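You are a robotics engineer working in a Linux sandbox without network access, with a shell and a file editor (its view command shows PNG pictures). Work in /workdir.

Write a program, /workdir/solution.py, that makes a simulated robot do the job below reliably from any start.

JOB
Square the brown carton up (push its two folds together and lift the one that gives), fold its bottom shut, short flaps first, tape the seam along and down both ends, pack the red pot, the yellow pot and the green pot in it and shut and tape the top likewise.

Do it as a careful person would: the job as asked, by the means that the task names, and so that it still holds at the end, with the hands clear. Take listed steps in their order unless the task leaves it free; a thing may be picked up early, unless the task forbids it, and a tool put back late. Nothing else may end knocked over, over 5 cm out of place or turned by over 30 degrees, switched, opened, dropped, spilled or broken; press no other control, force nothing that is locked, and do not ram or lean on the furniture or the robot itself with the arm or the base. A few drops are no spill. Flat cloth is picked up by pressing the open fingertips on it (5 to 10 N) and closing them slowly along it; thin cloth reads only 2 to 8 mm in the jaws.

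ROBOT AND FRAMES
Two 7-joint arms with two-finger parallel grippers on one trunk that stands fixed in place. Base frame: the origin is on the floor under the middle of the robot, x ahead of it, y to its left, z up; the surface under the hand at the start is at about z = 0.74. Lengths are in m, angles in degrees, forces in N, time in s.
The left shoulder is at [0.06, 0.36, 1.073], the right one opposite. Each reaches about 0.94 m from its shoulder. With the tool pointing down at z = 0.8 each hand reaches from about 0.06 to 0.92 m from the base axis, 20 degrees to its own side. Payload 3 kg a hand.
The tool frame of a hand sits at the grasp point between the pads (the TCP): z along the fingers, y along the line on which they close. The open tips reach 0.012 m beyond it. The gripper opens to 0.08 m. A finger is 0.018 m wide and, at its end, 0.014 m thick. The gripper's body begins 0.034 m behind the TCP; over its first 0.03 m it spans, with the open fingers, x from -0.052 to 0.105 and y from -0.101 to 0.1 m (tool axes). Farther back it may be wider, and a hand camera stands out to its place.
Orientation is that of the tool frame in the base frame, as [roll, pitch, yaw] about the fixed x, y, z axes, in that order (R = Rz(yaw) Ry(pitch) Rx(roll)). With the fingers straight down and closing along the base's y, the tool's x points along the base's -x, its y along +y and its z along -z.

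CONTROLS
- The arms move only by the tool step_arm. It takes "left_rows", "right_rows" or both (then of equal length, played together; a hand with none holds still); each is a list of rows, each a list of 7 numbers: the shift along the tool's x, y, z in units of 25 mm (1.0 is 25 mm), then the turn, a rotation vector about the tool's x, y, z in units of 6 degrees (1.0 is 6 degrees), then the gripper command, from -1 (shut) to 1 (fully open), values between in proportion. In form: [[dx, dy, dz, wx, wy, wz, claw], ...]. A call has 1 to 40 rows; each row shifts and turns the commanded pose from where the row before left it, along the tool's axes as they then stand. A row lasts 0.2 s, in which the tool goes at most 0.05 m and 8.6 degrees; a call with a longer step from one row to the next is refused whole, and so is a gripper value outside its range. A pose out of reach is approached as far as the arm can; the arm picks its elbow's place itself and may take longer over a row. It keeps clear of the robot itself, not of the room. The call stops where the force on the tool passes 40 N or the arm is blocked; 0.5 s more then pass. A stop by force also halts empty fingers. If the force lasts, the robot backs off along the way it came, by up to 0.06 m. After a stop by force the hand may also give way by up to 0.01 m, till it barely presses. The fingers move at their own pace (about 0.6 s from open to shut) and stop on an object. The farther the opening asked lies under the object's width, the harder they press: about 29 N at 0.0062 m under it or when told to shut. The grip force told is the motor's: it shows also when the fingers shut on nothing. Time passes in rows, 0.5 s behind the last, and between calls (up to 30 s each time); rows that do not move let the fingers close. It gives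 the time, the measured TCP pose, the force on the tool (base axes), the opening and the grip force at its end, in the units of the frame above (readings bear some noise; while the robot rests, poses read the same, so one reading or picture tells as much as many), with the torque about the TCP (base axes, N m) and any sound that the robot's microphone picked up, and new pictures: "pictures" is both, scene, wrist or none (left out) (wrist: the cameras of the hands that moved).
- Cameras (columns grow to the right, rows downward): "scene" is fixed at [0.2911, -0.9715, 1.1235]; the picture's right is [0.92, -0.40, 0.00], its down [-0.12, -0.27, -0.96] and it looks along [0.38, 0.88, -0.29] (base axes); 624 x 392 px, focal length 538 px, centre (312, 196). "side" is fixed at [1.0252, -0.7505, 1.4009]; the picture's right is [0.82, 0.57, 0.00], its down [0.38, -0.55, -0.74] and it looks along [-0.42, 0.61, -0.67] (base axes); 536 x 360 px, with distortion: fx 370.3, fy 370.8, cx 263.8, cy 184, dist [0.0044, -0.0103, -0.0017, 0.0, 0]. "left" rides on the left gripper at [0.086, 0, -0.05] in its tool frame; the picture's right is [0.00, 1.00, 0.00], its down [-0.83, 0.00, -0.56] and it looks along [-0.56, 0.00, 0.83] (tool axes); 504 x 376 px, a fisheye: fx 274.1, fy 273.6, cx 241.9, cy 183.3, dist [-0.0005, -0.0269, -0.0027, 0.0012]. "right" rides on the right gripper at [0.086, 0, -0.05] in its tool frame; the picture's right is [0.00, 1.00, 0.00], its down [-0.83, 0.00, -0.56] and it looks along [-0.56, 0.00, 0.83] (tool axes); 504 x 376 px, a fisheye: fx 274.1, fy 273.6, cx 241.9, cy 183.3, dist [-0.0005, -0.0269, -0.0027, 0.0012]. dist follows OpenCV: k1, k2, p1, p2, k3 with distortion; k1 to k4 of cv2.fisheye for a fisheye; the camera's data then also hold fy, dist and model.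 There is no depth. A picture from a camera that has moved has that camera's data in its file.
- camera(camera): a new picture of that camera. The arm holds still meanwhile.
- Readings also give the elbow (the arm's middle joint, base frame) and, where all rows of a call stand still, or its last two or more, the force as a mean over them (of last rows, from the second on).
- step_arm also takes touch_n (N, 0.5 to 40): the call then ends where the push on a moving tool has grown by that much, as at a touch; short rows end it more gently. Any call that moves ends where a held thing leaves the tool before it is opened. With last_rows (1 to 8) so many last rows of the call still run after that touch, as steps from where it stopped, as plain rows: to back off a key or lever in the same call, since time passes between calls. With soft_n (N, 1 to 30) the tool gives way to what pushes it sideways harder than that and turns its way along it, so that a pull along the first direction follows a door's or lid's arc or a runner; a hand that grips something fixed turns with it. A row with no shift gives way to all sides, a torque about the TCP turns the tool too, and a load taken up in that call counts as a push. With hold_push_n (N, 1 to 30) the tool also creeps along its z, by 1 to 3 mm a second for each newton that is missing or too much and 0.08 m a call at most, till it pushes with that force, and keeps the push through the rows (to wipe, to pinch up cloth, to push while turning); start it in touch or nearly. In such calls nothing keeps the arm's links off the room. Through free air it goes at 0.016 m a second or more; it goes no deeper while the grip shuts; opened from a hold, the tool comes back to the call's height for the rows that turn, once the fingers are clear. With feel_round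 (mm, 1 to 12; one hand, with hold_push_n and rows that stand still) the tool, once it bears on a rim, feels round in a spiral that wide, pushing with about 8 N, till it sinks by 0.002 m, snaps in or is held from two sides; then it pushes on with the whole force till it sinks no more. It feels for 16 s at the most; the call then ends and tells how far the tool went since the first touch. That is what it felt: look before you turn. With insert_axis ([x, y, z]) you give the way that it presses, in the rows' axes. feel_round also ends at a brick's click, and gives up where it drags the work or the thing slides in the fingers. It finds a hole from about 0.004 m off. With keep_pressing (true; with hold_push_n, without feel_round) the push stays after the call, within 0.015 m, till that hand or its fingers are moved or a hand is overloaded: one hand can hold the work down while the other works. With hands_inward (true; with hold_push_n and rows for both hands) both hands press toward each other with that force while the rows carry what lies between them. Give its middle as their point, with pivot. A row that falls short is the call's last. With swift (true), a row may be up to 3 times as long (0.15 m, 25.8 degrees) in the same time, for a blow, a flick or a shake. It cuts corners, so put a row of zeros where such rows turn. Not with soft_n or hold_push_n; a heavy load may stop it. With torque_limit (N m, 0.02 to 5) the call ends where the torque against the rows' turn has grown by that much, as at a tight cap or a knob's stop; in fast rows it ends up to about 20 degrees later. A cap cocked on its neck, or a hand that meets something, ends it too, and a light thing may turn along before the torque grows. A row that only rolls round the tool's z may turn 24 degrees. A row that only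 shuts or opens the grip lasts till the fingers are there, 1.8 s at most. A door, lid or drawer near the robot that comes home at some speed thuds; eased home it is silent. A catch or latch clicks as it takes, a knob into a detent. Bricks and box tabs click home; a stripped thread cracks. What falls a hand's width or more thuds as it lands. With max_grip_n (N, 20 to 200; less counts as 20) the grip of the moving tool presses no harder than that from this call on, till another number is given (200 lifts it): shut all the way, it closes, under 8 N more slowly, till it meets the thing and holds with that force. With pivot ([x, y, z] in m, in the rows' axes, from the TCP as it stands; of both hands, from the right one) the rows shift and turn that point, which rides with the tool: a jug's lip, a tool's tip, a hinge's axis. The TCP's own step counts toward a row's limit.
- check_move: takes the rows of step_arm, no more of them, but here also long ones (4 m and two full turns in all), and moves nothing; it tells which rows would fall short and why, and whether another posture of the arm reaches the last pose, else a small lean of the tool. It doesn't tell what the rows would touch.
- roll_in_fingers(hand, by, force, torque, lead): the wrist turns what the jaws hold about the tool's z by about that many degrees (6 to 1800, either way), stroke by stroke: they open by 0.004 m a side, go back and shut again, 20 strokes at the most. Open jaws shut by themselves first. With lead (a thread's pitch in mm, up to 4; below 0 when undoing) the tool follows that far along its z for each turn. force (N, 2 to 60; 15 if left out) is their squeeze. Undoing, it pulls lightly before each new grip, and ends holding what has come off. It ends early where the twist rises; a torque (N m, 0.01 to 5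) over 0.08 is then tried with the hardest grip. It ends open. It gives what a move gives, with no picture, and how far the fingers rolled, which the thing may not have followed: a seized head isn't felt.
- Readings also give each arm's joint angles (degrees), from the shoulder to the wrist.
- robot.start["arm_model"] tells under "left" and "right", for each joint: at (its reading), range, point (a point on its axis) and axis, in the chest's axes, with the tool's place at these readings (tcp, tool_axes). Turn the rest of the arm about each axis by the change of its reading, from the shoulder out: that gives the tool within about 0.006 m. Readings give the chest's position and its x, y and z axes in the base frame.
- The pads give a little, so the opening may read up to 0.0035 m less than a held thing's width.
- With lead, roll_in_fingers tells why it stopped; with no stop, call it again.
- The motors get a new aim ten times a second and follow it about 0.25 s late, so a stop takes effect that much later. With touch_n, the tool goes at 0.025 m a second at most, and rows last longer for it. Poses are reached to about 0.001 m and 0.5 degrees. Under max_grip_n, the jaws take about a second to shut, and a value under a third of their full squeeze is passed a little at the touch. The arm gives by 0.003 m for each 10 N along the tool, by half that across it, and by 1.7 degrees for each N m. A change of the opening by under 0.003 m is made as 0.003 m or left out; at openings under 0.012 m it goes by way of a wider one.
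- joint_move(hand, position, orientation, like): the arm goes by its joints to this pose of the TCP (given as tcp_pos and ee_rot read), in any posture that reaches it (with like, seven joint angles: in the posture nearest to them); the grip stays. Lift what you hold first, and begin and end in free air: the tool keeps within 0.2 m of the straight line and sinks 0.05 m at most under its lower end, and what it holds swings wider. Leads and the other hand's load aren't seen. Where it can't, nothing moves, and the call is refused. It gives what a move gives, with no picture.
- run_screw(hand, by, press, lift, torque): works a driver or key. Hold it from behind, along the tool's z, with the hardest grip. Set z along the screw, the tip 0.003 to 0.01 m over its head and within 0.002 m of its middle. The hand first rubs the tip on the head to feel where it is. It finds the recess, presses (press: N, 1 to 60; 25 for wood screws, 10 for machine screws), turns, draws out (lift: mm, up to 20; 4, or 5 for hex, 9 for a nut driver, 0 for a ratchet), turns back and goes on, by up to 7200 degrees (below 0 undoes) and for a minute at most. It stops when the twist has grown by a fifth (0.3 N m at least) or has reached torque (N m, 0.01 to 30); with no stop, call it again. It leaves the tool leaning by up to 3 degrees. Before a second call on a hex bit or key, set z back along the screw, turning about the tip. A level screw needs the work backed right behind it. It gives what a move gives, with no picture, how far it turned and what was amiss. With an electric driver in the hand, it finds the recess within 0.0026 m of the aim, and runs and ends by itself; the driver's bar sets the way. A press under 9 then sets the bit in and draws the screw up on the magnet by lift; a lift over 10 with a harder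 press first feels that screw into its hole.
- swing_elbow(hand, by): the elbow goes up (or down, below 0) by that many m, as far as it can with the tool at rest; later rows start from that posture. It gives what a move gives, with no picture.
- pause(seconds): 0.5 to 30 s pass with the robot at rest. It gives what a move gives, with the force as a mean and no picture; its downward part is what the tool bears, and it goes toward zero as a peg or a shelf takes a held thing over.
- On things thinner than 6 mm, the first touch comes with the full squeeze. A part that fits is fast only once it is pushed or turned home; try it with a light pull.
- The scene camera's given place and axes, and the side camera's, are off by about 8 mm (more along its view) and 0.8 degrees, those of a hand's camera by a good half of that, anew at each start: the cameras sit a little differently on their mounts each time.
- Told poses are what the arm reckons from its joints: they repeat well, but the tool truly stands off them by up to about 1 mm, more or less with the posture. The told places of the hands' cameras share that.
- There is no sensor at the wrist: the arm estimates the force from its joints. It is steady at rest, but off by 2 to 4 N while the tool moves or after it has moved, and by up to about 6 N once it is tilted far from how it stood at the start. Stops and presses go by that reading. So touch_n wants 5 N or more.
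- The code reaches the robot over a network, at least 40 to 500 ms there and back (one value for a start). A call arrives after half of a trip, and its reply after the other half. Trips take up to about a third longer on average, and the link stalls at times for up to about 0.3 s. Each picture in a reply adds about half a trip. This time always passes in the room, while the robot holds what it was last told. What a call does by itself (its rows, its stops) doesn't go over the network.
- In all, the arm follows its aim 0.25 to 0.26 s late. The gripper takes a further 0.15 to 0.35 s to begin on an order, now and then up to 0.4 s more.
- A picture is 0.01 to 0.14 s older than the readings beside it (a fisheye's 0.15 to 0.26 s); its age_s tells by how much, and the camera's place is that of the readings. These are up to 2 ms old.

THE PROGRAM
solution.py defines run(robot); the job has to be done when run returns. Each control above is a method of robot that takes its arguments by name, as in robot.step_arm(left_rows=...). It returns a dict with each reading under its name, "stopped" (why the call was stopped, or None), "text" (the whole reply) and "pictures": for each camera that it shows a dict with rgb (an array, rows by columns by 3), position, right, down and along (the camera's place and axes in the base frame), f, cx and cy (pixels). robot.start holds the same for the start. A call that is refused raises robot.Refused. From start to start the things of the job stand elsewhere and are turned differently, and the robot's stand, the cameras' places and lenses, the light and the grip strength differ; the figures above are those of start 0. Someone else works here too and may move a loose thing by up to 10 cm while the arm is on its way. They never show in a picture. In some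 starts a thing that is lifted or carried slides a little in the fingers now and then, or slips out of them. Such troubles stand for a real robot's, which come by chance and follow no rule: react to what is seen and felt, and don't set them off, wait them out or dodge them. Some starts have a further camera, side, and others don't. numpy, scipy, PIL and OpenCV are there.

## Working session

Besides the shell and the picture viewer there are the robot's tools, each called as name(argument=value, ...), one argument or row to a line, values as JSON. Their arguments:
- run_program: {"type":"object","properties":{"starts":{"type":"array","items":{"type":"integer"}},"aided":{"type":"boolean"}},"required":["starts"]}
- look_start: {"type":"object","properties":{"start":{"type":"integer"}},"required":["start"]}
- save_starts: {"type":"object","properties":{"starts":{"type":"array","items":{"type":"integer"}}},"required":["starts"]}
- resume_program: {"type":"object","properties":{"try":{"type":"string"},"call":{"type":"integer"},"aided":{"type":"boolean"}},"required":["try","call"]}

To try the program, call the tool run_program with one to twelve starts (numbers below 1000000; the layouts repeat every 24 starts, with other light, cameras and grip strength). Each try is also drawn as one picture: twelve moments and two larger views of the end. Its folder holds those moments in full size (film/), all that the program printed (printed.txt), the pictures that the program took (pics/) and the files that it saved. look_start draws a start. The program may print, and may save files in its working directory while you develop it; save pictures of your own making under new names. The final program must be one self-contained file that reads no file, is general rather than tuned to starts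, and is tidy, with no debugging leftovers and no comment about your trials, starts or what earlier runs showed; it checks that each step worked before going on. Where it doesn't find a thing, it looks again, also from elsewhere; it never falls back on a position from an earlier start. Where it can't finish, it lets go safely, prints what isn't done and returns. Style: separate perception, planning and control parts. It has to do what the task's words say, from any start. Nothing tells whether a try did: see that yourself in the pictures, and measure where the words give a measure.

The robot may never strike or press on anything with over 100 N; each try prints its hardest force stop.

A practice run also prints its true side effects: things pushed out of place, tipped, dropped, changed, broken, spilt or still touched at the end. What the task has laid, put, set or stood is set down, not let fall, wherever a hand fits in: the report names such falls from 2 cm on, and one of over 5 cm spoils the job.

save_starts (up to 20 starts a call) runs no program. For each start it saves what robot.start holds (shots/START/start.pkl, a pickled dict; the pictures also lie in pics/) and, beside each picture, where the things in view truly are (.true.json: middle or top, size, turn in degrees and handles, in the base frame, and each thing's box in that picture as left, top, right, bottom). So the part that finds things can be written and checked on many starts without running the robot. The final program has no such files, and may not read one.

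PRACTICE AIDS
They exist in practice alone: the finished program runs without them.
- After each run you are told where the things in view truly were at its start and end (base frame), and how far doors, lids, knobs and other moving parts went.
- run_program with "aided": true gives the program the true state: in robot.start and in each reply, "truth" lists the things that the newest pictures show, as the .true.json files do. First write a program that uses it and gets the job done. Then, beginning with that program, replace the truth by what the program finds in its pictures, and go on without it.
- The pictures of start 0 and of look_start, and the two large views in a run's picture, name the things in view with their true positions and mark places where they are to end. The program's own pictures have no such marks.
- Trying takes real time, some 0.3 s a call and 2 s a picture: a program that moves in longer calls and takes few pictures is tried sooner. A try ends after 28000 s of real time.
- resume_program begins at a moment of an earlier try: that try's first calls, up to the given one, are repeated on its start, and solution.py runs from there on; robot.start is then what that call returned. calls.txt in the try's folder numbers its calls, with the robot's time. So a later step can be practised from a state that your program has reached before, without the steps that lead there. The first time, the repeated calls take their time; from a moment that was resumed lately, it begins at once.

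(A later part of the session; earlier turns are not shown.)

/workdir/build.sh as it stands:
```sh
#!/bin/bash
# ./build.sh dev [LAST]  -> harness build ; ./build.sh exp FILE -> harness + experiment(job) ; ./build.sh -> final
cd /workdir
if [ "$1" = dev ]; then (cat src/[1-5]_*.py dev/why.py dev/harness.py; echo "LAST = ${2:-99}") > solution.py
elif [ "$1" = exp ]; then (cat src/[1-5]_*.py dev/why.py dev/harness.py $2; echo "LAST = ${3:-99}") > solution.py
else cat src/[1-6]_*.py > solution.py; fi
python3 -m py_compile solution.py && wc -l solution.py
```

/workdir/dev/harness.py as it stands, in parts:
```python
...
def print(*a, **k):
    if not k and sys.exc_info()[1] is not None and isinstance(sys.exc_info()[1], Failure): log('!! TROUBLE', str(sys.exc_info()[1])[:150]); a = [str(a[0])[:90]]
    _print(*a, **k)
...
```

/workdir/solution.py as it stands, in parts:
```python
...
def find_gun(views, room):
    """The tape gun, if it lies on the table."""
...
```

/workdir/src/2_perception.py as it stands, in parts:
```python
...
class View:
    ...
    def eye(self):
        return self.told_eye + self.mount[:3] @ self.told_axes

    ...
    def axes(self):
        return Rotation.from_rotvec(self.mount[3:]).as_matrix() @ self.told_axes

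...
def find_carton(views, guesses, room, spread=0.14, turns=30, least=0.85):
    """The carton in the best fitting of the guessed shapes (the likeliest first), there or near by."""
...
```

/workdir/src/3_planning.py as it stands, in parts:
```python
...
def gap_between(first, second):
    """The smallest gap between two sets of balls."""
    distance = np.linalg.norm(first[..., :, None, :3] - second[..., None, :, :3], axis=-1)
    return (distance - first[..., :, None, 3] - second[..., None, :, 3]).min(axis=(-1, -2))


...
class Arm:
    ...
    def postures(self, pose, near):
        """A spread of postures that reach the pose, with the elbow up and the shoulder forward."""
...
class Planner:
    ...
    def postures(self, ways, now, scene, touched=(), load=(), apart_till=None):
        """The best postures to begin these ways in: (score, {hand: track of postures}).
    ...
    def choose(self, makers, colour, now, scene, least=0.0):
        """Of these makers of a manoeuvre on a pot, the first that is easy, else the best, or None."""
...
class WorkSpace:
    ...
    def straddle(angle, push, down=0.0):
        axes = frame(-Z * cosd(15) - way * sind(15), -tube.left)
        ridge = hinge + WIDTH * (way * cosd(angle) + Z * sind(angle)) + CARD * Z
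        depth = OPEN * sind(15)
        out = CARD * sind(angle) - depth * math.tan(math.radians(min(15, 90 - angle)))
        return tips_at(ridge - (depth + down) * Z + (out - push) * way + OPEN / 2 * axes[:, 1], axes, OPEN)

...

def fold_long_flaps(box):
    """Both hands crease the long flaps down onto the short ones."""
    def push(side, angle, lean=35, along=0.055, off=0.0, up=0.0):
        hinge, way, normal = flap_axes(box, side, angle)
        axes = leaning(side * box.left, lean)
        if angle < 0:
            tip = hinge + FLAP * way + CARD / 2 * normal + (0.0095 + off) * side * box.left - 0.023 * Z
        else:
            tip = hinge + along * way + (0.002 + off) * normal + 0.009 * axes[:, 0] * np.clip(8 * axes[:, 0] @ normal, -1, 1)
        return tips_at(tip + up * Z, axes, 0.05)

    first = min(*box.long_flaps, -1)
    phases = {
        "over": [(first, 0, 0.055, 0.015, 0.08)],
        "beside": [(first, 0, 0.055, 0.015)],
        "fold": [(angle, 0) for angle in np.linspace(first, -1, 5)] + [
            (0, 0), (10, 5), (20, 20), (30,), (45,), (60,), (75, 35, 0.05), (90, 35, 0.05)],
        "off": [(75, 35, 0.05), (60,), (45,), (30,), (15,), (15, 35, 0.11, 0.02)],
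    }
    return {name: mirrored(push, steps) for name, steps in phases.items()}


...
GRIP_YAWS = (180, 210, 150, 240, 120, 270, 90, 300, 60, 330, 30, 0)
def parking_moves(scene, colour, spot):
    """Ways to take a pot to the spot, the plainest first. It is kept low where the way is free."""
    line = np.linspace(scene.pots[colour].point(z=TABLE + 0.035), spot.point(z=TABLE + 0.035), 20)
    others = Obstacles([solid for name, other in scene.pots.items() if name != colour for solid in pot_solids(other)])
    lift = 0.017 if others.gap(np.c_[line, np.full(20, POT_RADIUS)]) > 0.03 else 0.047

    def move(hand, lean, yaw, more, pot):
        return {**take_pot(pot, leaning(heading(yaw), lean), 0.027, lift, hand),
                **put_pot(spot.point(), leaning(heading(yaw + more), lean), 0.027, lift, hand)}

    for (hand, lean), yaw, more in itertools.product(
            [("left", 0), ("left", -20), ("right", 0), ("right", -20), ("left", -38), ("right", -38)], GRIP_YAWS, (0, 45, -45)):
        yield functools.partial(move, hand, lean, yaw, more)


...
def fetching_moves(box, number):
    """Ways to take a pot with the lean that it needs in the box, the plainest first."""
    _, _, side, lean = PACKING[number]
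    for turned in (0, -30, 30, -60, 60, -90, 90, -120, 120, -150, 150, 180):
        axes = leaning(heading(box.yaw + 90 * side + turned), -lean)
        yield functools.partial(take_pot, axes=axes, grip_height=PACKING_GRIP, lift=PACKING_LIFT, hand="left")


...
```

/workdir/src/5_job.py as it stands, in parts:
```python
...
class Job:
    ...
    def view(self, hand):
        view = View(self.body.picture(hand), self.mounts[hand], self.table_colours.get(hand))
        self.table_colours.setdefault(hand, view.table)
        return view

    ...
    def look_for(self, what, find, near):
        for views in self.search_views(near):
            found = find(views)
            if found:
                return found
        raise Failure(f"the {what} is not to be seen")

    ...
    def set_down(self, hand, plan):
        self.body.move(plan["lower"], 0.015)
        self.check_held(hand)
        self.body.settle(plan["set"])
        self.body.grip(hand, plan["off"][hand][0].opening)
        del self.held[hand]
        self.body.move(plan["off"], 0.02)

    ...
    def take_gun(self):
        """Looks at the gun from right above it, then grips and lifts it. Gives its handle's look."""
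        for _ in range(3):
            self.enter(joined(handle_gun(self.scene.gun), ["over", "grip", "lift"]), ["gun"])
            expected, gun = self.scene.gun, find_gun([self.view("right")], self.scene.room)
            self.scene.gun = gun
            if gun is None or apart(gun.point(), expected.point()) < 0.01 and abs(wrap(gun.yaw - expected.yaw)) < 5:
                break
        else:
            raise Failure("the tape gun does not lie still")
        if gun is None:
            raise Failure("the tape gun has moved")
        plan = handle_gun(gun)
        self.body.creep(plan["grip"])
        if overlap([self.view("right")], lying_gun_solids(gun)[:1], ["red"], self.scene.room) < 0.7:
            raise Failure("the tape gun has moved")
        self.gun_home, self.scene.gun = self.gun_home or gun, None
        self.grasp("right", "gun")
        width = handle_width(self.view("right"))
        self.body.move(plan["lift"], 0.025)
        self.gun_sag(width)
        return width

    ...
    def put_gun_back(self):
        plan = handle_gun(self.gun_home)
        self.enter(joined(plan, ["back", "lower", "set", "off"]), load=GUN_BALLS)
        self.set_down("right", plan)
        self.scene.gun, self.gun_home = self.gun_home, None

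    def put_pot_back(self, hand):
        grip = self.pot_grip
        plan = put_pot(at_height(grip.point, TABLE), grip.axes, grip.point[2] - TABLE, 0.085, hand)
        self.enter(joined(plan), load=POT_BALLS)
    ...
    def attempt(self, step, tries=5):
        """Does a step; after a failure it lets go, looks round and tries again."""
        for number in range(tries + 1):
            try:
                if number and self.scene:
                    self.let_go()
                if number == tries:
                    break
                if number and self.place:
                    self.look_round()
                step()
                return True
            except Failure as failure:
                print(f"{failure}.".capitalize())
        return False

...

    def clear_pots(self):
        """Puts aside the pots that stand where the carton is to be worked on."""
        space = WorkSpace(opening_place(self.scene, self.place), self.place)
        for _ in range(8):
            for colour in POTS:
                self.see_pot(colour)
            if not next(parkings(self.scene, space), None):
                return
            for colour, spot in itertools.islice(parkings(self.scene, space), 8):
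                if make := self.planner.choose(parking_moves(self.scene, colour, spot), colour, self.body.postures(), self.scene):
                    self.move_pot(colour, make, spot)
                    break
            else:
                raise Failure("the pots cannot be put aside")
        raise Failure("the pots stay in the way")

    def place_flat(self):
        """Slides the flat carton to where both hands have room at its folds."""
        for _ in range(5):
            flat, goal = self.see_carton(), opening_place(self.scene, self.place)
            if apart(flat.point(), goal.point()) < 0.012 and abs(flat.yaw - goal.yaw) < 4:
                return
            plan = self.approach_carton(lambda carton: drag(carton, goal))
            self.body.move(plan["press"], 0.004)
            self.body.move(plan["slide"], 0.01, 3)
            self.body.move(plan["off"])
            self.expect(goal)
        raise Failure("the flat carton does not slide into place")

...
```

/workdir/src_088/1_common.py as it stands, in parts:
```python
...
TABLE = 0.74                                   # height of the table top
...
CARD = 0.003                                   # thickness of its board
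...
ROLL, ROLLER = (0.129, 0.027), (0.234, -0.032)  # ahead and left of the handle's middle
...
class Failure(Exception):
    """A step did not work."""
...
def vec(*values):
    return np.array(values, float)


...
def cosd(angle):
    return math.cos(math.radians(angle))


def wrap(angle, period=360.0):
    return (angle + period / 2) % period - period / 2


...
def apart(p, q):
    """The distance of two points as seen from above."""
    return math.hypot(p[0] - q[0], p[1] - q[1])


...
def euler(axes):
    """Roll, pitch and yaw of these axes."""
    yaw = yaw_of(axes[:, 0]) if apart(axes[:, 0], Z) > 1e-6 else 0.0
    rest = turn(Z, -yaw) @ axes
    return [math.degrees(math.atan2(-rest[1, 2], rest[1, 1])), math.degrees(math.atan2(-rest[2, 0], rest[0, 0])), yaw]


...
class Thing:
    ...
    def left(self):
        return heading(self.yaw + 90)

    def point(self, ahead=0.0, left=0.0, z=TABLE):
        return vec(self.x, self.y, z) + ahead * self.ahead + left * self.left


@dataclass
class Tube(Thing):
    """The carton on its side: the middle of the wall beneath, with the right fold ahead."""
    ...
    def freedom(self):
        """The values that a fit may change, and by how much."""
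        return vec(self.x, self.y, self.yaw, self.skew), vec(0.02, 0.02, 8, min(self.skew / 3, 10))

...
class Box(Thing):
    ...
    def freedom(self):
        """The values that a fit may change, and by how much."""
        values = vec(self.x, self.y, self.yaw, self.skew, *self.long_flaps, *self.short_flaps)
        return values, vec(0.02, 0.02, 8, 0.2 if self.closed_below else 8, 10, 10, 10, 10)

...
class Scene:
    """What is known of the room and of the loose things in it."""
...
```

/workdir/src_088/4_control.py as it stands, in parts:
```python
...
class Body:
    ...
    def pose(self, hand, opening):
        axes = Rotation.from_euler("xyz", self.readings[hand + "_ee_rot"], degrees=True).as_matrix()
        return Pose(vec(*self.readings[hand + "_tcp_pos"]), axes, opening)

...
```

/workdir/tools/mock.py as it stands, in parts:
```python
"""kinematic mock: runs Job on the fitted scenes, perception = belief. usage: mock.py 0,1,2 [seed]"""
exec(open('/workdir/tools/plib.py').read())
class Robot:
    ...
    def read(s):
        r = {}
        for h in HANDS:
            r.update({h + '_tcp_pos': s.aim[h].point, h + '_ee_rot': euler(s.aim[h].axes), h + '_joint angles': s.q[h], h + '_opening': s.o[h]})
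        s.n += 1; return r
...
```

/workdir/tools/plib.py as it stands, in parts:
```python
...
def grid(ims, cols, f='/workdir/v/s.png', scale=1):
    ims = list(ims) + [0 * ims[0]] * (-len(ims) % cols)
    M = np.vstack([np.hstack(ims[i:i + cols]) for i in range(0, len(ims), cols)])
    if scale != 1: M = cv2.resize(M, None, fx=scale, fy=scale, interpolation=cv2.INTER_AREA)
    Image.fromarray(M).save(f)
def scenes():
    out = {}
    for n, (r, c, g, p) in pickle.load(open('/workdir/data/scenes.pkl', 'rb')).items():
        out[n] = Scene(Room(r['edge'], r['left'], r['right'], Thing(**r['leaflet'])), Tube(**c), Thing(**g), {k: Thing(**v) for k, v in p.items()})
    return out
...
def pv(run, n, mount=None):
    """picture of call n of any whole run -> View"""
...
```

View /workdir/runs/090_start125/film.png

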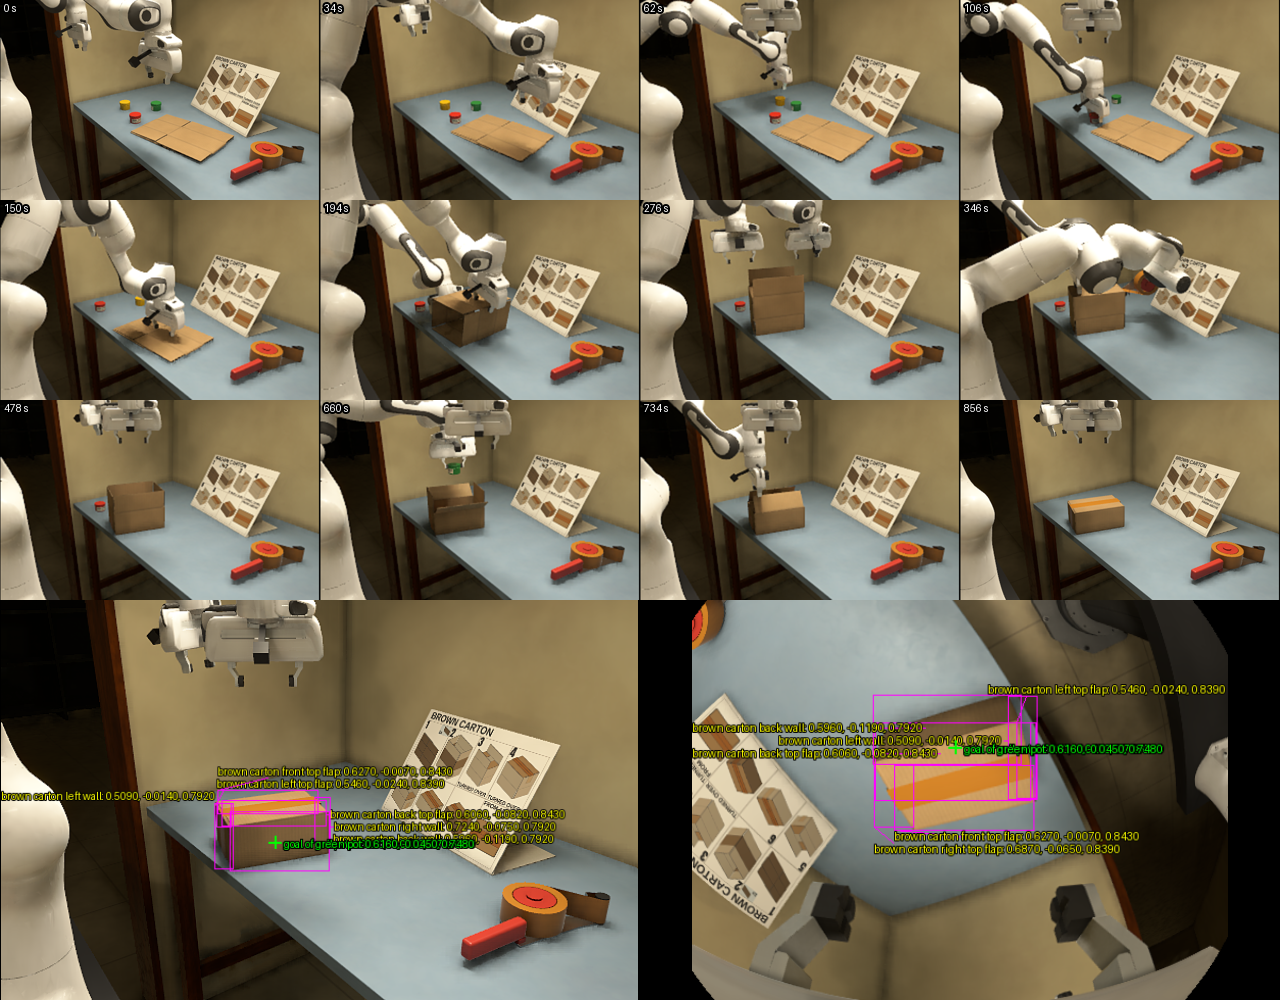

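```bash
cd /workdir; awk '$1>300 && $1<440 {printf "%s%s ", substr($4,1,1), ($1%10==0? "["$1"]":"")} END{print ""}' runs/090_start125/calls.txt; cat > /tmp/a.py <<'E'
__name__='x'; exec(open('/workdir/tools/plib.py').read())
R=(90,125)
cams=[int(l.split()[0]) for l in open('runs/090_start125/calls.txt') if l.split()[-1]=='camera']
room=scenes()[5].room
ims=[]
for n in cams:
    if 305<n<440:
        v=pv(R,n)
        if v.hand=='left' and v.eye[2]>1.1:
            im=v.rgb.copy(); cv2.putText(im,str(n),(5,25),0,0.8,(255,255,255),2); ims.append(im)
print(len(ims)); grid(ims[:15],5,scale=0.55)
E
python3 /tmp/a.py
```

```text
s j j s c c c c j s[310] j s c s c s s j j j[320] s c c c c c c c c c[330] c j s j s c s c s s[340] j s s s s s c j j s[350] c c j s j j s c s c[360] s s j s s s s s c j[370] j s c c j s j s c s[380] c s s j j j s c c c[390] c c c j s j j s c s[400] c s s j j s s s s s[410] c j j s c c s c c s[420] s s j j s c c j j s[430] c c s c c s s j j 
14
```

View /workdir/v/s.png

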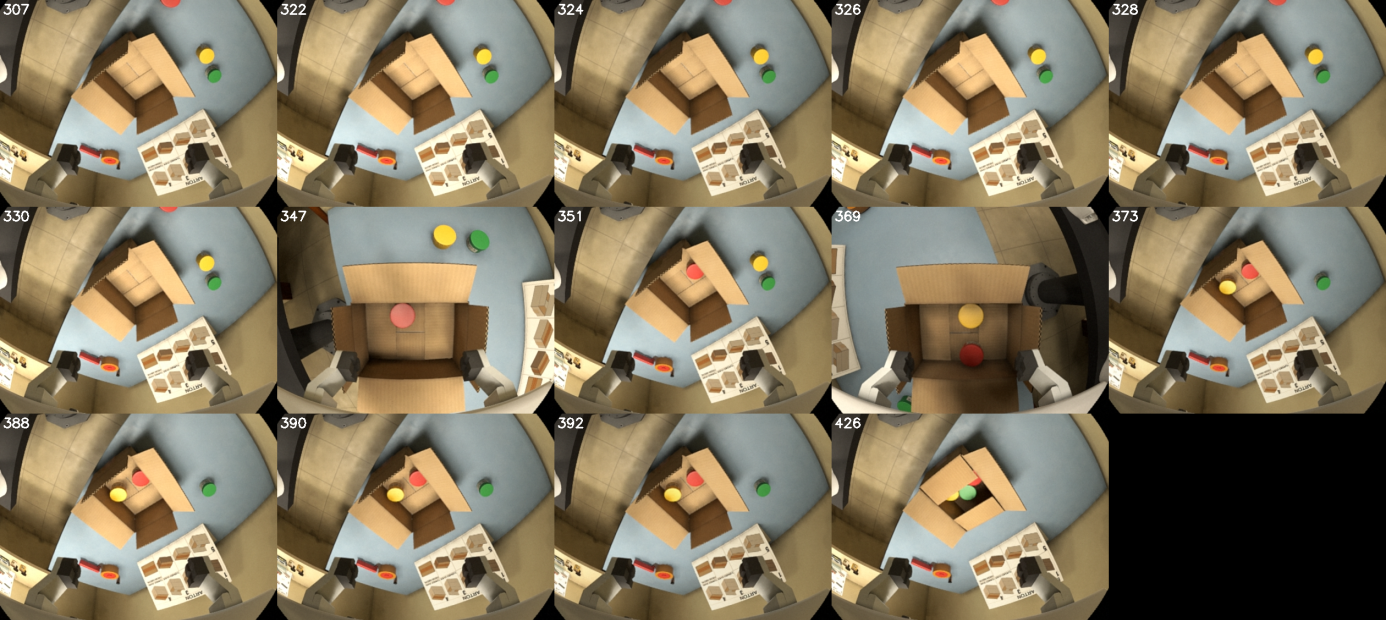

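```bash
cd /workdir; python3 - <<'E'
p='src/5_job.py'; s=open(p).read()
s=s.replace('''        self.set_down("right", plan)
        self.scene.gun, self.gun_home = self.gun_home, None
''','''        self.set_down("right", plan)
        self.scene.gun = find_gun([self.view("right")], self.scene.room)
        if self.scene.gun is None or not self.scene.gun.lies_like(self.gun_home, 0.03, 15):
            raise Failure("the tape gun does not lie in its place")
        self.gun_home = None
''')
s=s.replace("if gun is None or apart(gun.point(), expected.point()) < 0.01 and abs(wrap(gun.yaw - expected.yaw)) < 5:","if gun is None or gun.lies_like(expected, 0.01, 5):")
s=s.replace("if apart(flat.point(), goal.point()) < 0.012 and abs(flat.yaw - goal.yaw) < 4:","if flat.lies_like(goal, 0.012, 4):")
s=s.replace('print(f"{failure}.".capitalize())','print(f"Trouble: {failure}.")')
open(p,'w').write(s)
p='src/1_common.py'; s=open(p).read()
s=s.replace('''        return vec(self.x, self.y, z) + ahead * self.ahead + left * self.left
''','''        return vec(self.x, self.y, z) + ahead * self.ahead + left * self.left

    def lies_like(self, other, distance, angle):
        return apart(self.point(), other.point()) < distance and abs(wrap(self.yaw - other.yaw)) < angle
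''')
s=s.replace('''def wrap(angle, period=360.0):
    return (angle + period / 2) % period - period / 2''','''def wrap(angle):
    return (angle + 180) % 360 - 180''')
open(p,'w').write(s)
E
grep -n "wrap(" src/*.py tools/*.py dev/harness.py dev/why.py | cut -c1-160
./build.sh; python3 - <<'E'
import ast,re,collections
s=open('/workdir/solution.py').read(); t=ast.parse(s)
words=collections.Counter(re.findall(r'[A-Za-z_]\w*',s))
for n in ast.walk(t):
    if isinstance(n,(ast.FunctionDef,ast.ClassDef)) and words[n.name]<2: print('unused def',n.name)
    if isinstance(n,ast.FunctionDef):
        loads={x.id for x in ast.walk(n) if isinstance(x,ast.Name) and isinstance(x.ctx,ast.Load)}
        for x in ast.walk(n):
            if isinstance(x,ast.Name) and isinstance(x.ctx,ast.Store) and x.id not in loads and x.id!='_': print('unused var',n.name,x.id)
        for a in n.args.args:
            if a.arg not in loads and a.arg!='self': print('unused arg',n.name,a.arg)
for n in t.body:
    if isinstance(n,ast.Assign):
        for x in ast.walk(n.targets[0]):
            if isinstance(x,ast.Name) and words[x.id]<2: print('unused const',x.id)
    if isinstance(n,(ast.Import,ast.ImportFrom)):
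        for a in n.names:
            if words[a.asname or a.name]<2: print('unused import',a.name)
print([(i+1,len(l)) for i,l in enumerate(s.split('\n')) if len(l)>125])
E
```

```text
src/1_common.py:66:def wrap(angle):
src/1_common.py:134:        return apart(self.point(), other.point()) < distance and abs(wrap(self.yaw - other.yaw)) < angle
tools/plib.py:17:        l = T['leaflet']; yaw = wrap(l['yaw'] + 90, 180); o['leaflet'] = Thing(*(vec(*l['centre']) - 0.0965 * heading(yaw))[:2], yaw)
2105 solution.py
[(570, 127), (602, 127), (675, 130), (819, 129), (892, 131), (1166, 130), (1183, 127), (1418, 128), (1523, 129), (1641, 127), (1854, 130), (1881, 130), (2058, 126), (2064, 130)]
```

```bash
cd /workdir; sed -i "s/wrap(l\['yaw'\] + 90, 180)/((l['yaw'] + 180) % 180 - 90)/" tools/plib.py; awk 'length>120 {print FILENAME":"FNR": "$0}' src/*.py
```

```text
src/2_perception.py:258:     values, agreement = fit_outline(lambda v: pot_solids(Thing(*v)), pose_of(guess)[:2], vec(0.01, 0.01), views, (10, 5, 3, 3))
src/2_perception.py:272:     values, agreement = fit_outline(lambda v: lying_gun_solids(Thing(*v)), start, vec(0.01, 0.01, 4), views, (10, 5, 3, 3))
src/2_perception.py:290:             values, agreement = fit_outline(lambda v: start.changed(v).solids(), *start.freedom(), views, (20, 12, 6, 4, 3, 3))
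src/3_planning.py:16: GUN_BALLS = [(GUN_GRIP - ahead, left, 0, radius) for ahead, left, radius in ((*ROLL, 0.056), (*ROLLER, 0.028), (-0.048, 0, 0.02))]
src/3_planning.py:160:         seeds = np.random.default_rng(0).uniform((-50, -10, -70, 60, -150, 10, -190), (50, 50, 70, 150, 150, 130, 100), (150, 7))
src/3_planning.py:206:             score = np.min([score, (margin - 2) / self.MARGIN, mobility / self.MOBILITY - 0.1, 1.2 - miss / 0.001], axis=0)
src/3_planning.py:233:             between = min(gap_between(left[3][:, :arms_only], right[3]).min(), gap_between(left[3], right[3][:, :arms_only]).min())
src/3_planning.py:384:                 pairs = [(colour, spot) for colour in pots if colour not in staying for spot in spots[:len(pots) - count + 1]
src/3_planning.py:490:         return straddle(angle, push, np.interp(angle, (17, 40, 77, 82, 110, 138), (-0.004, 0, 0.002, 0.009, 0.009, 0.003)))
src/3_planning.py:507:         phases[name] = {"left": [brace(angle, 0.0025) for angle in angles], "right": [pressed(angle, 0.0025) for angle in angles]}
src/3_planning.py:524:     swing = [Pose(at_height(pinch + (end - pinch) * (1 - cosd(tilt)), TABLE + 0.022 + reach * sind(tilt) + WIDTH * cosd(tilt)),
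src/3_planning.py:568:             tip = hinge + along * way + (0.002 + off) * normal + 0.009 * axes[:, 0] * np.clip(8 * axes[:, 0] @ normal, -1, 1)
src/3_planning.py:587:         tip = hinge + along * way - (CARD / 2 + off) * normal - 0.009 * axes[:, 0] * np.clip(8 * axes[:, 0] @ normal, -1, 1)
src/3_planning.py:759:             [("left", 0), ("left", -20), ("right", 0), ("right", -20), ("left", -38), ("right", -38)], GRIP_YAWS, (0, 45, -45)):
src/4_control.py:75:             self.call("joint_move", hand=hand, position=pose.point.tolist(), orientation=euler(pose.axes), like=posture.tolist())
src/5_job.py:103:         self.scene.carton = self.look_for("carton", lambda views: find_carton(views, guesses, self.scene.room), guesses[0])
src/5_job.py:112:         self.scene.gun = self.look_for("tape gun", lambda views: find_gun(views, self.scene.room), self.gun_home or self.place)
src/5_job.py:294:             self.scene = Scene(room, find_carton(views, [Tube(room.edge + 0.2, (room.left + room.right) / 2 + 0.1, -90)],
src/5_job.py:325:                 if make := self.planner.choose(parking_moves(self.scene, colour, spot), colour, self.body.postures(), self.scene):
src/5_job.py:352:             self.body.move({hand: [shifted(self.body.aim[hand], 0.02 * side * way)] for hand, side in zip(HANDS, (-1, 1))}, 0.004)
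src/5_job.py:529:         return self.planner.choose(fetching_moves(scene.carton, len(self.packed)), colour, self.body.postures(), scene, least)
src/5_job.py:535:                 if make := self.planner.choose(parking_moves(self.scene, colour, spot), colour, self.body.postures(), self.scene):
```

```bash
cd /workdir; python3 - <<'E'
def sub(p, pairs):
    s=open(p).read()
    for a,b in pairs:
        assert a in s,(p,a)
        s=s.replace(a,b)
    open(p,'w').write(s)
sub('src/2_perception.py',[
("vec(0.01, 0.01), views, (10, 5, 3, 3))","vec(0.01, 0.01),\n                                    views, (10, 5, 3, 3))"),
("vec(0.01, 0.01, 4), views, (10, 5, 3, 3))","vec(0.01, 0.01, 4),\n                                    views, (10, 5, 3, 3))"),
("*start.freedom(), views, (20, 12, 6, 4, 3, 3))","*start.freedom(),\n                                            views, (20, 12, 6, 4, 3, 3))")])
sub('src/3_planning.py',[
("0, radius) for ahead, left, radius in ((*ROLL","0, radius)\n             for ahead, left, radius in ((*ROLL"),
("        seeds = np.random.default_rng(0).uniform((-50, -10, -70, 60, -150, 10, -190), (50, 50, 70, 150, 150, 130, 100), (150, 7))\n",
 "        low, high = (-50, -10, -70, 60, -150, 10, -190), (50, 50, 70, 150, 150, 130, 100)\n        seeds = np.random.default_rng(0).uniform(low, high, (150, 7))\n"),
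("mobility / self.MOBILITY - 0.1, 1.2 - miss","mobility / self.MOBILITY - 0.1,\n                            1.2 - miss"),
("right[3]).min(), gap_between(left[3], right","right[3]).min(),\n                          gap_between(left[3], right"),
("if colour not in staying for spot in spots[:len","if colour not in staying\n                         for spot in spots[:len"),
("        return straddle(angle, push, np.interp(angle, (17, 40, 77, 82, 110, 138), (-0.004, 0, 0.002, 0.009, 0.009, 0.003)))\n",
 "        down = np.interp(angle, (17, 40, 77, 82, 110, 138), (-0.004, 0, 0.002, 0.009, 0.009, 0.003))\n        return straddle(angle, push, down)\n"),
('for angle in angles], "right": [pressed','for angle in angles],\n                        "right": [pressed'),
("(1 - cosd(tilt)), TABLE + 0.022","(1 - cosd(tilt)),\n                            TABLE + 0.022"),
("(0.002 + off) * normal + 0.009 * axes[:, 0] * np.clip(8 * axes[:, 0] @ normal, -1, 1)","(0.002 + off) * normal - tip_edge(axes, normal)"),
("(CARD / 2 + off) * normal - 0.009 * axes[:, 0] * np.clip(8 * axes[:, 0] @ normal, -1, 1)","(CARD / 2 + off) * normal - tip_edge(axes, -normal)"),
('''def fold_long_flaps(box):''','''def tip_edge(axes, normal):
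    """From the middle of the fingers' ends to their edge that meets a face with this normal."""
    return -0.009 * axes[:, 0] * np.clip(8 * axes[:, 0] @ normal, -1, 1)


def fold_long_flaps(box):'''),
('''    for (hand, lean), yaw, more in itertools.product(
            [("left", 0), ("left", -20), ("right", 0), ("right", -20), ("left", -38), ("right", -38)], GRIP_YAWS, (0, 45, -45)):
''','''    leans = [("left", 0), ("left", -20), ("right", 0), ("right", -20), ("left", -38), ("right", -38)]
    for (hand, lean), yaw, more in itertools.product(leans, GRIP_YAWS, (0, 45, -45)):
''')])
sub('src/4_control.py',[("orientation=euler(pose.axes), like=","orientation=euler(pose.axes),\n                      like=")])
sub('src/5_job.py',[
('self.look_for("carton", lambda','self.look_for(\n            "carton", lambda'),
('self.look_for("tape gun", lambda','self.look_for(\n            "tape gun", lambda'),
('''            self.scene = Scene(room, find_carton(views, [Tube(room.edge + 0.2, (room.left + room.right) / 2 + 0.1, -90)],
                                                 room, 0.28, 60, 0.75), find_gun(views, room))
''','''            midway = Tube(room.edge + 0.2, (room.left + room.right) / 2 + 0.1, -90)
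            self.scene = Scene(room, find_carton(views, [midway], room, 0.28, 60, 0.75), find_gun(views, room))
'''),
("if make := self.planner.choose(parking_moves(self.scene, colour, spot), colour, self.body.postures(), self.scene):","if make := self.parking_move(colour, spot):"),
('''    def clear_pots(self):''','''    def parking_move(self, colour, spot):
        return self.planner.choose(parking_moves(self.scene, colour, spot), colour, self.body.postures(), self.scene)

    def clear_pots(self):'''),
("0.02 * side * way)] for hand, side","0.02 * side * way)]\n                            for hand, side"),
("        return self.planner.choose(fetching_moves(scene.carton, len(self.packed)), colour, self.body.postures(), scene, least)\n",
 "        makers = fetching_moves(scene.carton, len(self.packed))\n        return self.planner.choose(makers, colour, self.body.postures(), scene, least)\n")])
E
awk 'length>120 {print FILENAME":"FNR": "$0}' src/*.py
cat > /tmp/c.py <<'E'
import glob, numpy as np
def load(d):
    g={'__name__':'__main__'}
    for f in sorted(glob.glob(d+'/[1-5]_*.py')): exec(compile(open(f).read(),f,'exec'),g)
    return g
A,B=load('/workdir/src'),load('/workdir/src_088')
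for n in ('fold_long_flaps','spread_long_flaps'):
    a,b=(G['joined'](G[n](G['Box'](0.6,-0.05,-17,90,False,(-50,-50)))) for G in (A,B))
    print(n,max(np.abs(p.point-q.point).max() for h in a for p,q in zip(a[h],b[h])))
E
python3 /tmp/c.py; OMP_NUM_THREADS=1 timeout 400 python3 tools/mock.py 1,10 2>&1 | tail -8 | cut -c1-200; ./build.sh
```

```text
fold_long_flaps 0.0
spread_long_flaps 0.0
1 M 0.67 -0.06 9s 187c {} 0.82,0.15 0.62,0.21 0.85,0.24 | tilt 40 | 7 noview left | 7 noview left | 7 noview left | 7 noview left | 7 noview left | 7 noview left | 7 noview left | 7 noview left | 7 TR
Trouble: the tape gun is not to be seen.
Trouble: the tape gun is not t | FAILED 7
10 M 0.57 -0.06 12s 188c {7:40} 0.83,0.11 0.72,0.16 0.80,0.20 | tilt 45 | 7 noview left | 7 noview left | 7 noview left | 7 noview left | 7 noview left | 7 noview left | 7 noview left | 7 noview left 
Trouble: the tape gun is not to be seen.
Trouble: the tape gun is not t | FAILED 7
2129 solution.py
```

```bash
cd /workdir; grep -n "gun" tools/mock.py | cut -c1-220
```

```text
25:                    sc = JOB.scene; s.o[h] = .054 if JOB.pot_grip and near(JOB.pot_grip.point, .02) else .022 if JOB.gun_home and near(JOB.gun_home.point(GUN_GRIP), .02) else .003
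52:find_gun = lambda v, r: JOB.scene.gun
```

```bash
cd /workdir; sed -i 's/^find_gun = lambda v, r: JOB.scene.gun/find_gun = lambda v, r: JOB.scene.gun or JOB.gun_home/' tools/mock.py; OMP_NUM_THREADS=1 timeout 400 python3 tools/mock.py 1,10 2>&1 | tail -8 | cut -c1-250; ./build.sh; cp -r src src_096
```

```text
1 M 0.67 -0.06 11s 296c {12:21} 0.82,0.15 0.62,0.21 0.85,0.24 | tilt 40 | tilt 35
10 M 0.57 -0.06 14s 298c {7:40 12:28 15:40} 0.83,0.11 0.72,0.16 0.80,0.20 | tilt 45 | tilt 35
2129 solution.py
```

run_program(
  starts=[132,133,134,135,136,137,138,139,140,141,142,143],
  aided=false,
)

```text
start 132: the program ran to its end; ended at 771 s after 481 calls; force stops 0; side effects: none; picture: runs/096_start132/film.png
truly, at the start (base frame, m): brown carton middle [0.726, -0.133, 0.742], turned -71.0 degrees; red pot middle [0.69, 0.224, 0.76], turned 21.0 degrees; brown carton inside top [0.684, -0.147, 0.818], turned -71.0 degrees; yellow pot middle [0.772, 0.14, 0.76], turned -11.0 degrees; green pot middle [0.724, 0.061, 0.76], turned 5.0 degrees; brown carton left bottom flap middle [0.635, -0.127, 0.748], turned to 0.0 degrees (shut 90.0, open 0.0); brown carton front bottom flap middle [0.642, -0.162, 0.742], turned to 0.0 degrees (shut 90.0, open 0.0); brown carton left wall middle [0.715, -0.1, 0.748], turned to 2.0 degrees (shut 90.0, open 0.0); brown carton back bottom flap middle [0.692, -0.303, 0.751], turned to 0.0 degrees (shut 90.0, open 0.0); brown carton right bottom flap middle [0.707, -0.335, 0.744], turned to -0.0 degrees (shut 90.0, open 0.0); brown carton back wall middle [0.775, -0.274, 0.751], turned to 178.0 degrees (shut 90.0, open 0.0); brown carton left top flap middle [0.795, -0.072, 0.748], turned to 0.0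 degrees (shut 90.0, open 0.0); brown carton right wall middle [0.787, -0.308, 0.744], turned to 2.0 degrees (shut 90.0, open 0.0); brown carton front top flap middle [0.81, -0.104, 0.742], turned to 0.0 degrees (shut 90.0, open 0.0); brown carton back top flap middle [0.859, -0.245, 0.751], turned to 0.0 degrees (shut 90.0, open 0.0)
truly, at the end (base frame, m): brown carton middle [0.667, 0.023, 0.792], turned -15.0 degrees; red pot middle [0.642, -0.001, 0.765], turned 53.0 degrees; brown carton inside top [0.647, -0.051, 0.748], turned -15.0 degrees; yellow pot middle [0.615, -0.09, 0.766], turned -8.0 degrees; green pot middle [0.66, -0.054, 0.765], turned 8.0 degrees; brown carton left top flap middle [0.576, -0.032, 0.839], turned to 90.0 degrees (shut 90.0, open 0.0); brown carton front top flap middle [0.657, -0.014, 0.843], turned to 90.3 degrees (shut 90.0, open 0.0); brown carton back top flap middle [0.637, -0.089, 0.843], turned to 90.1 degrees (shut 90.0, open 0.0); brown carton right top flap middle [0.718, -0.071, 0.839], turned to 90.0 degrees (shut 90.0, open 0.0); brown carton back wall middle [0.627, -0.126, 0.792], turned to 90.2 degrees (shut 90.0, open 0.0); brown carton left wall middle [0.539, -0.022, 0.792], turned to 89.8 degrees (shut 90.0, open 0.0); brown carton left bottom flap middle [0.576, -0.032, 0.745], turned to 89.7 degrees (shut 90.0, open 0.0); brown carton right wall middle [0.755, -0.081, 0.792], turned to 89.8 degrees (shut 90.0, open 0.0); brown carton front bottom flap middle [0.657, -0.014, 0.742], turned to 90.0 degrees (shut 90.0, open 0.0); brown carton back bottom flap middle [0.637, -0.089, 0.742], turned to 90.0 degrees (shut 90.0, open 0.0)
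truly, parts that move: brown carton left bottom flap turns from 90 (shut) to 0 (open) degrees: 0 at the start, 0 to 159.9 on the way, 89.7 at the end; brown carton front bottom flap turns from 90 (shut) to 0 (open) degrees: 0 at the start, -3.9 to 90.3 on the way, 90 at the end; brown carton left wall turns from 90 (shut) to 0 (open) degrees: 2 at the start, 2 to 135 on the way, 89.8 at the end; brown carton back bottom flap turns from 90 (shut) to 0 (open) degrees: 0 at the start, -3.6 to 90.3 on the way, 90 at the end; brown carton right bottom flap turns from 90 (shut) to 0 (open) degrees: -0 at the start, -0 to 164.2 on the way, 89.7 at the end; brown carton back wall turns from 90 (shut) to 0 (open) degrees: 178 at the start, 45 to 178 on the way, 90.2 at the end; brown carton left top flap turns from 90 (shut) to 0 (open) degrees: 0 at the start, 0 to 163.4 on the way, 90 at the end; brown carton right wall turns from 90 (shut) to 0 (open) degrees: 2 at the start, 2 to 135 on the way, 89.8 at the end
The pots are packed, and the carton is taped at its bottom and its top.

start 133: the program ran to its end; ended at 818 s after 488 calls; force stops 0; side effects: none; picture: runs/096_start133/film.png
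truly, at the start (base frame, m): red pot middle [0.549, 0.048, 0.76], turned -158.0 degrees; brown carton inside top [0.694, -0.06, 0.818], turned -115.0 degrees; yellow pot middle [0.747, 0.135, 0.76], turned 179.0 degrees; green pot middle [0.846, 0.142, 0.76], turned 21.0 degrees; brown carton right bottom flap middle [0.579, -0.21, 0.744], turned to -0.0 degrees (shut 90.0, open 0.0); brown carton back bottom flap middle [0.59, -0.177, 0.751], turned to 0.0 degrees (shut 90.0, open 0.0); brown carton right wall middle [0.656, -0.246, 0.744], turned to 2.0 degrees (shut 90.0, open 0.0); brown carton back wall middle [0.671, -0.214, 0.751], turned to 178.0 degrees (shut 90.0, open 0.0); brown carton right top flap middle [0.733, -0.282, 0.744], turned to -0.0 degrees (shut 90.0, open 0.0); brown carton front bottom flap middle [0.653, -0.041, 0.742], turned to 0.0 degrees (shut 90.0, open 0.0); brown carton back top flap middle [0.751, -0.252, 0.751], turned to 0.0 degrees (shut 90.0, open 0.0); brown carton left bottom flap middle [0.672, -0.011, 0.748], turned to 0.0 degrees (shut 90.0, open 0.0); red tape gun middle [0.693, -0.438, 0.769], turned 8.0 degrees; brown carton left wall middle [0.749, -0.047, 0.748], turned to 2.0 degrees (shut 90.0, open 0.0); brown carton front top flap middle [0.814, -0.116, 0.742], turned to 0.0 degrees (shut 90.0, open 0.0); brown carton left top flap middle [0.826, -0.083, 0.748], turned to 0.0 degrees (shut 90.0, open 0.0)
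truly, at the end (base frame, m): brown carton middle [0.635, 0.024, 0.792], turned -16.0 degrees; red pot middle [0.612, 0.0, 0.765], turned -156.0 degrees; brown carton inside top [0.614, -0.05, 0.748], turned -16.0 degrees; green pot middle [0.629, -0.053, 0.765], turned -67.0 degrees; brown carton left top flap middle [0.543, -0.029, 0.839], turned to 90.0 degrees (shut 90.0, open 0.0); brown carton back top flap middle [0.604, -0.087, 0.843], turned to 90.2 degrees (shut 90.0, open 0.0); brown carton front top flap middle [0.624, -0.013, 0.843], turned to 90.3 degrees (shut 90.0, open 0.0); brown carton left wall middle [0.506, -0.019, 0.792], turned to 89.6 degrees (shut 90.0, open 0.0); brown carton back wall middle [0.593, -0.124, 0.792], turned to 90.4 degrees (shut 90.0, open 0.0); brown carton right top flap middle [0.685, -0.07, 0.839], turned to 90.0 degrees (shut 90.0, open 0.0); brown carton left bottom flap middle [0.543, -0.029, 0.745], turned to 89.7 degrees (shut 90.0, open 0.0); brown carton right wall middle [0.721, -0.081, 0.792], turned to 89.6 degrees (shut 90.0, open 0.0); brown carton back bottom flap middle [0.604, -0.087, 0.742], turned to 90.0 degrees (shut 90.0, open 0.0); brown carton front bottom flap middle [0.624, -0.013, 0.742], turned to 90.0 degrees (shut 90.0, open 0.0)
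truly, parts that move: brown carton right bottom flap turns from 90 (shut) to 0 (open) degrees: -0 at the start, -0 to 165.2 on the way, 89.7 at the end; brown carton back bottom flap turns from 90 (shut) to 0 (open) degrees: 0 at the start, -4.6 to 90.4 on the way, 90 at the end; brown carton right wall turns from 90 (shut) to 0 (open) degrees: 2 at the start, 2 to 135 on the way, 89.6 at the end; brown carton back wall turns from 90 (shut) to 0 (open) degrees: 178 at the start, 45 to 178 on the way, 90.4 at the end; brown carton right top flap turns from 90 (shut) to 0 (open) degrees: -0 at the start, -0 to 160.4 on the way, 90 at the end; brown carton front bottom flap turns from 90 (shut) to 0 (open) degrees: 0 at the start, -5 to 90.4 on the way, 90 at the end; brown carton back top flap turns from 90 (shut) to 0 (open) degrees: 0 at the start, -102.8 to 90.3 on the way, 90.2 at the end; brown carton left bottom flap turns from 90 (shut) to 0 (open) degrees: 0 at the start, 0 to 159.4 on the way, 89.7 at the end
Trouble: the yellow pot has moved.
The pots are packed, and the carton is taped at its bottom and its top.

start 134: the program ran to its end; ended at 794 s after 458 calls; force stops 0; side effects: none; picture: runs/096_start134/film.png
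truly, at the start (base frame, m): brown carton middle [0.669, -0.077, 0.742], turned -87.0 degrees; red pot middle [0.574, 0.103, 0.76], turned -87.0 degrees; brown carton inside top [0.625, -0.079, 0.818], turned -87.0 degrees; yellow pot middle [0.799, 0.314, 0.76], turned 32.0 degrees; green pot middle [0.725, 0.152, 0.76], turned -157.0 degrees; brown carton back bottom flap middle [0.588, -0.231, 0.751], turned to 0.0 degrees (shut 90.0, open 0.0); brown carton front bottom flap middle [0.581, -0.081, 0.742], turned to 0.0 degrees (shut 90.0, open 0.0); brown carton right bottom flap middle [0.593, -0.266, 0.744], turned to -0.0 degrees (shut 90.0, open 0.0); brown carton left bottom flap middle [0.583, -0.046, 0.748], turned to 0.0 degrees (shut 90.0, open 0.0); brown carton back wall middle [0.676, -0.227, 0.751], turned to 178.0 degrees (shut 90.0, open 0.0); brown carton right wall middle [0.678, -0.262, 0.744], turned to 2.0 degrees (shut 90.0, open 0.0); brown carton left wall middle [0.668, -0.042, 0.748], turned to 2.0 degrees (shut 90.0, open 0.0); brown carton back top flap middle [0.765, -0.223, 0.751], turned to 0.0 degrees (shut 90.0, open 0.0); brown carton front top flap middle [0.758, -0.073, 0.742], turned to 0.0 degrees (shut 90.0, open 0.0); brown carton right top flap middle [0.763, -0.258, 0.744], turned to -0.0 degrees (shut 90.0, open 0.0); brown carton left top flap middle [0.753, -0.038, 0.748], turned to 0.0 degrees (shut 90.0, open 0.0)
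truly, at the end (base frame, m): brown carton middle [0.598, 0.024, 0.792], turned -13.0 degrees; red pot middle [0.576, -0.001, 0.765], turned -55.0 degrees; brown carton inside top [0.581, -0.051, 0.748], turned -13.0 degrees; brown carton left top flap middle [0.51, -0.035, 0.839], turned to 90.0 degrees (shut 90.0, open 0.0); brown carton front top flap middle [0.59, -0.014, 0.843], turned to 90.3 degrees (shut 90.0, open 0.0); brown carton back top flap middle [0.573, -0.089, 0.843], turned to 90.2 degrees (shut 90.0, open 0.0); brown carton left wall middle [0.472, -0.027, 0.792], turned to 89.9 degrees (shut 90.0, open 0.0); brown carton back wall middle [0.565, -0.126, 0.792], turned to 90.1 degrees (shut 90.0, open 0.0); brown carton right top flap middle [0.653, -0.068, 0.839], turned to 90.0 degrees (shut 90.0, open 0.0); brown carton left bottom flap middle [0.51, -0.035, 0.745], turned to 89.7 degrees (shut 90.0, open 0.0); brown carton right wall middle [0.691, -0.076, 0.792], turned to 89.9 degrees (shut 90.0, open 0.0); brown carton front bottom flap middle [0.59, -0.014, 0.742], turned to 90.0 degrees (shut 90.0, open 0.0); brown carton back bottom flap middle [0.573, -0.089, 0.742], turned to 90.0 degrees (shut 90.0, open 0.0)
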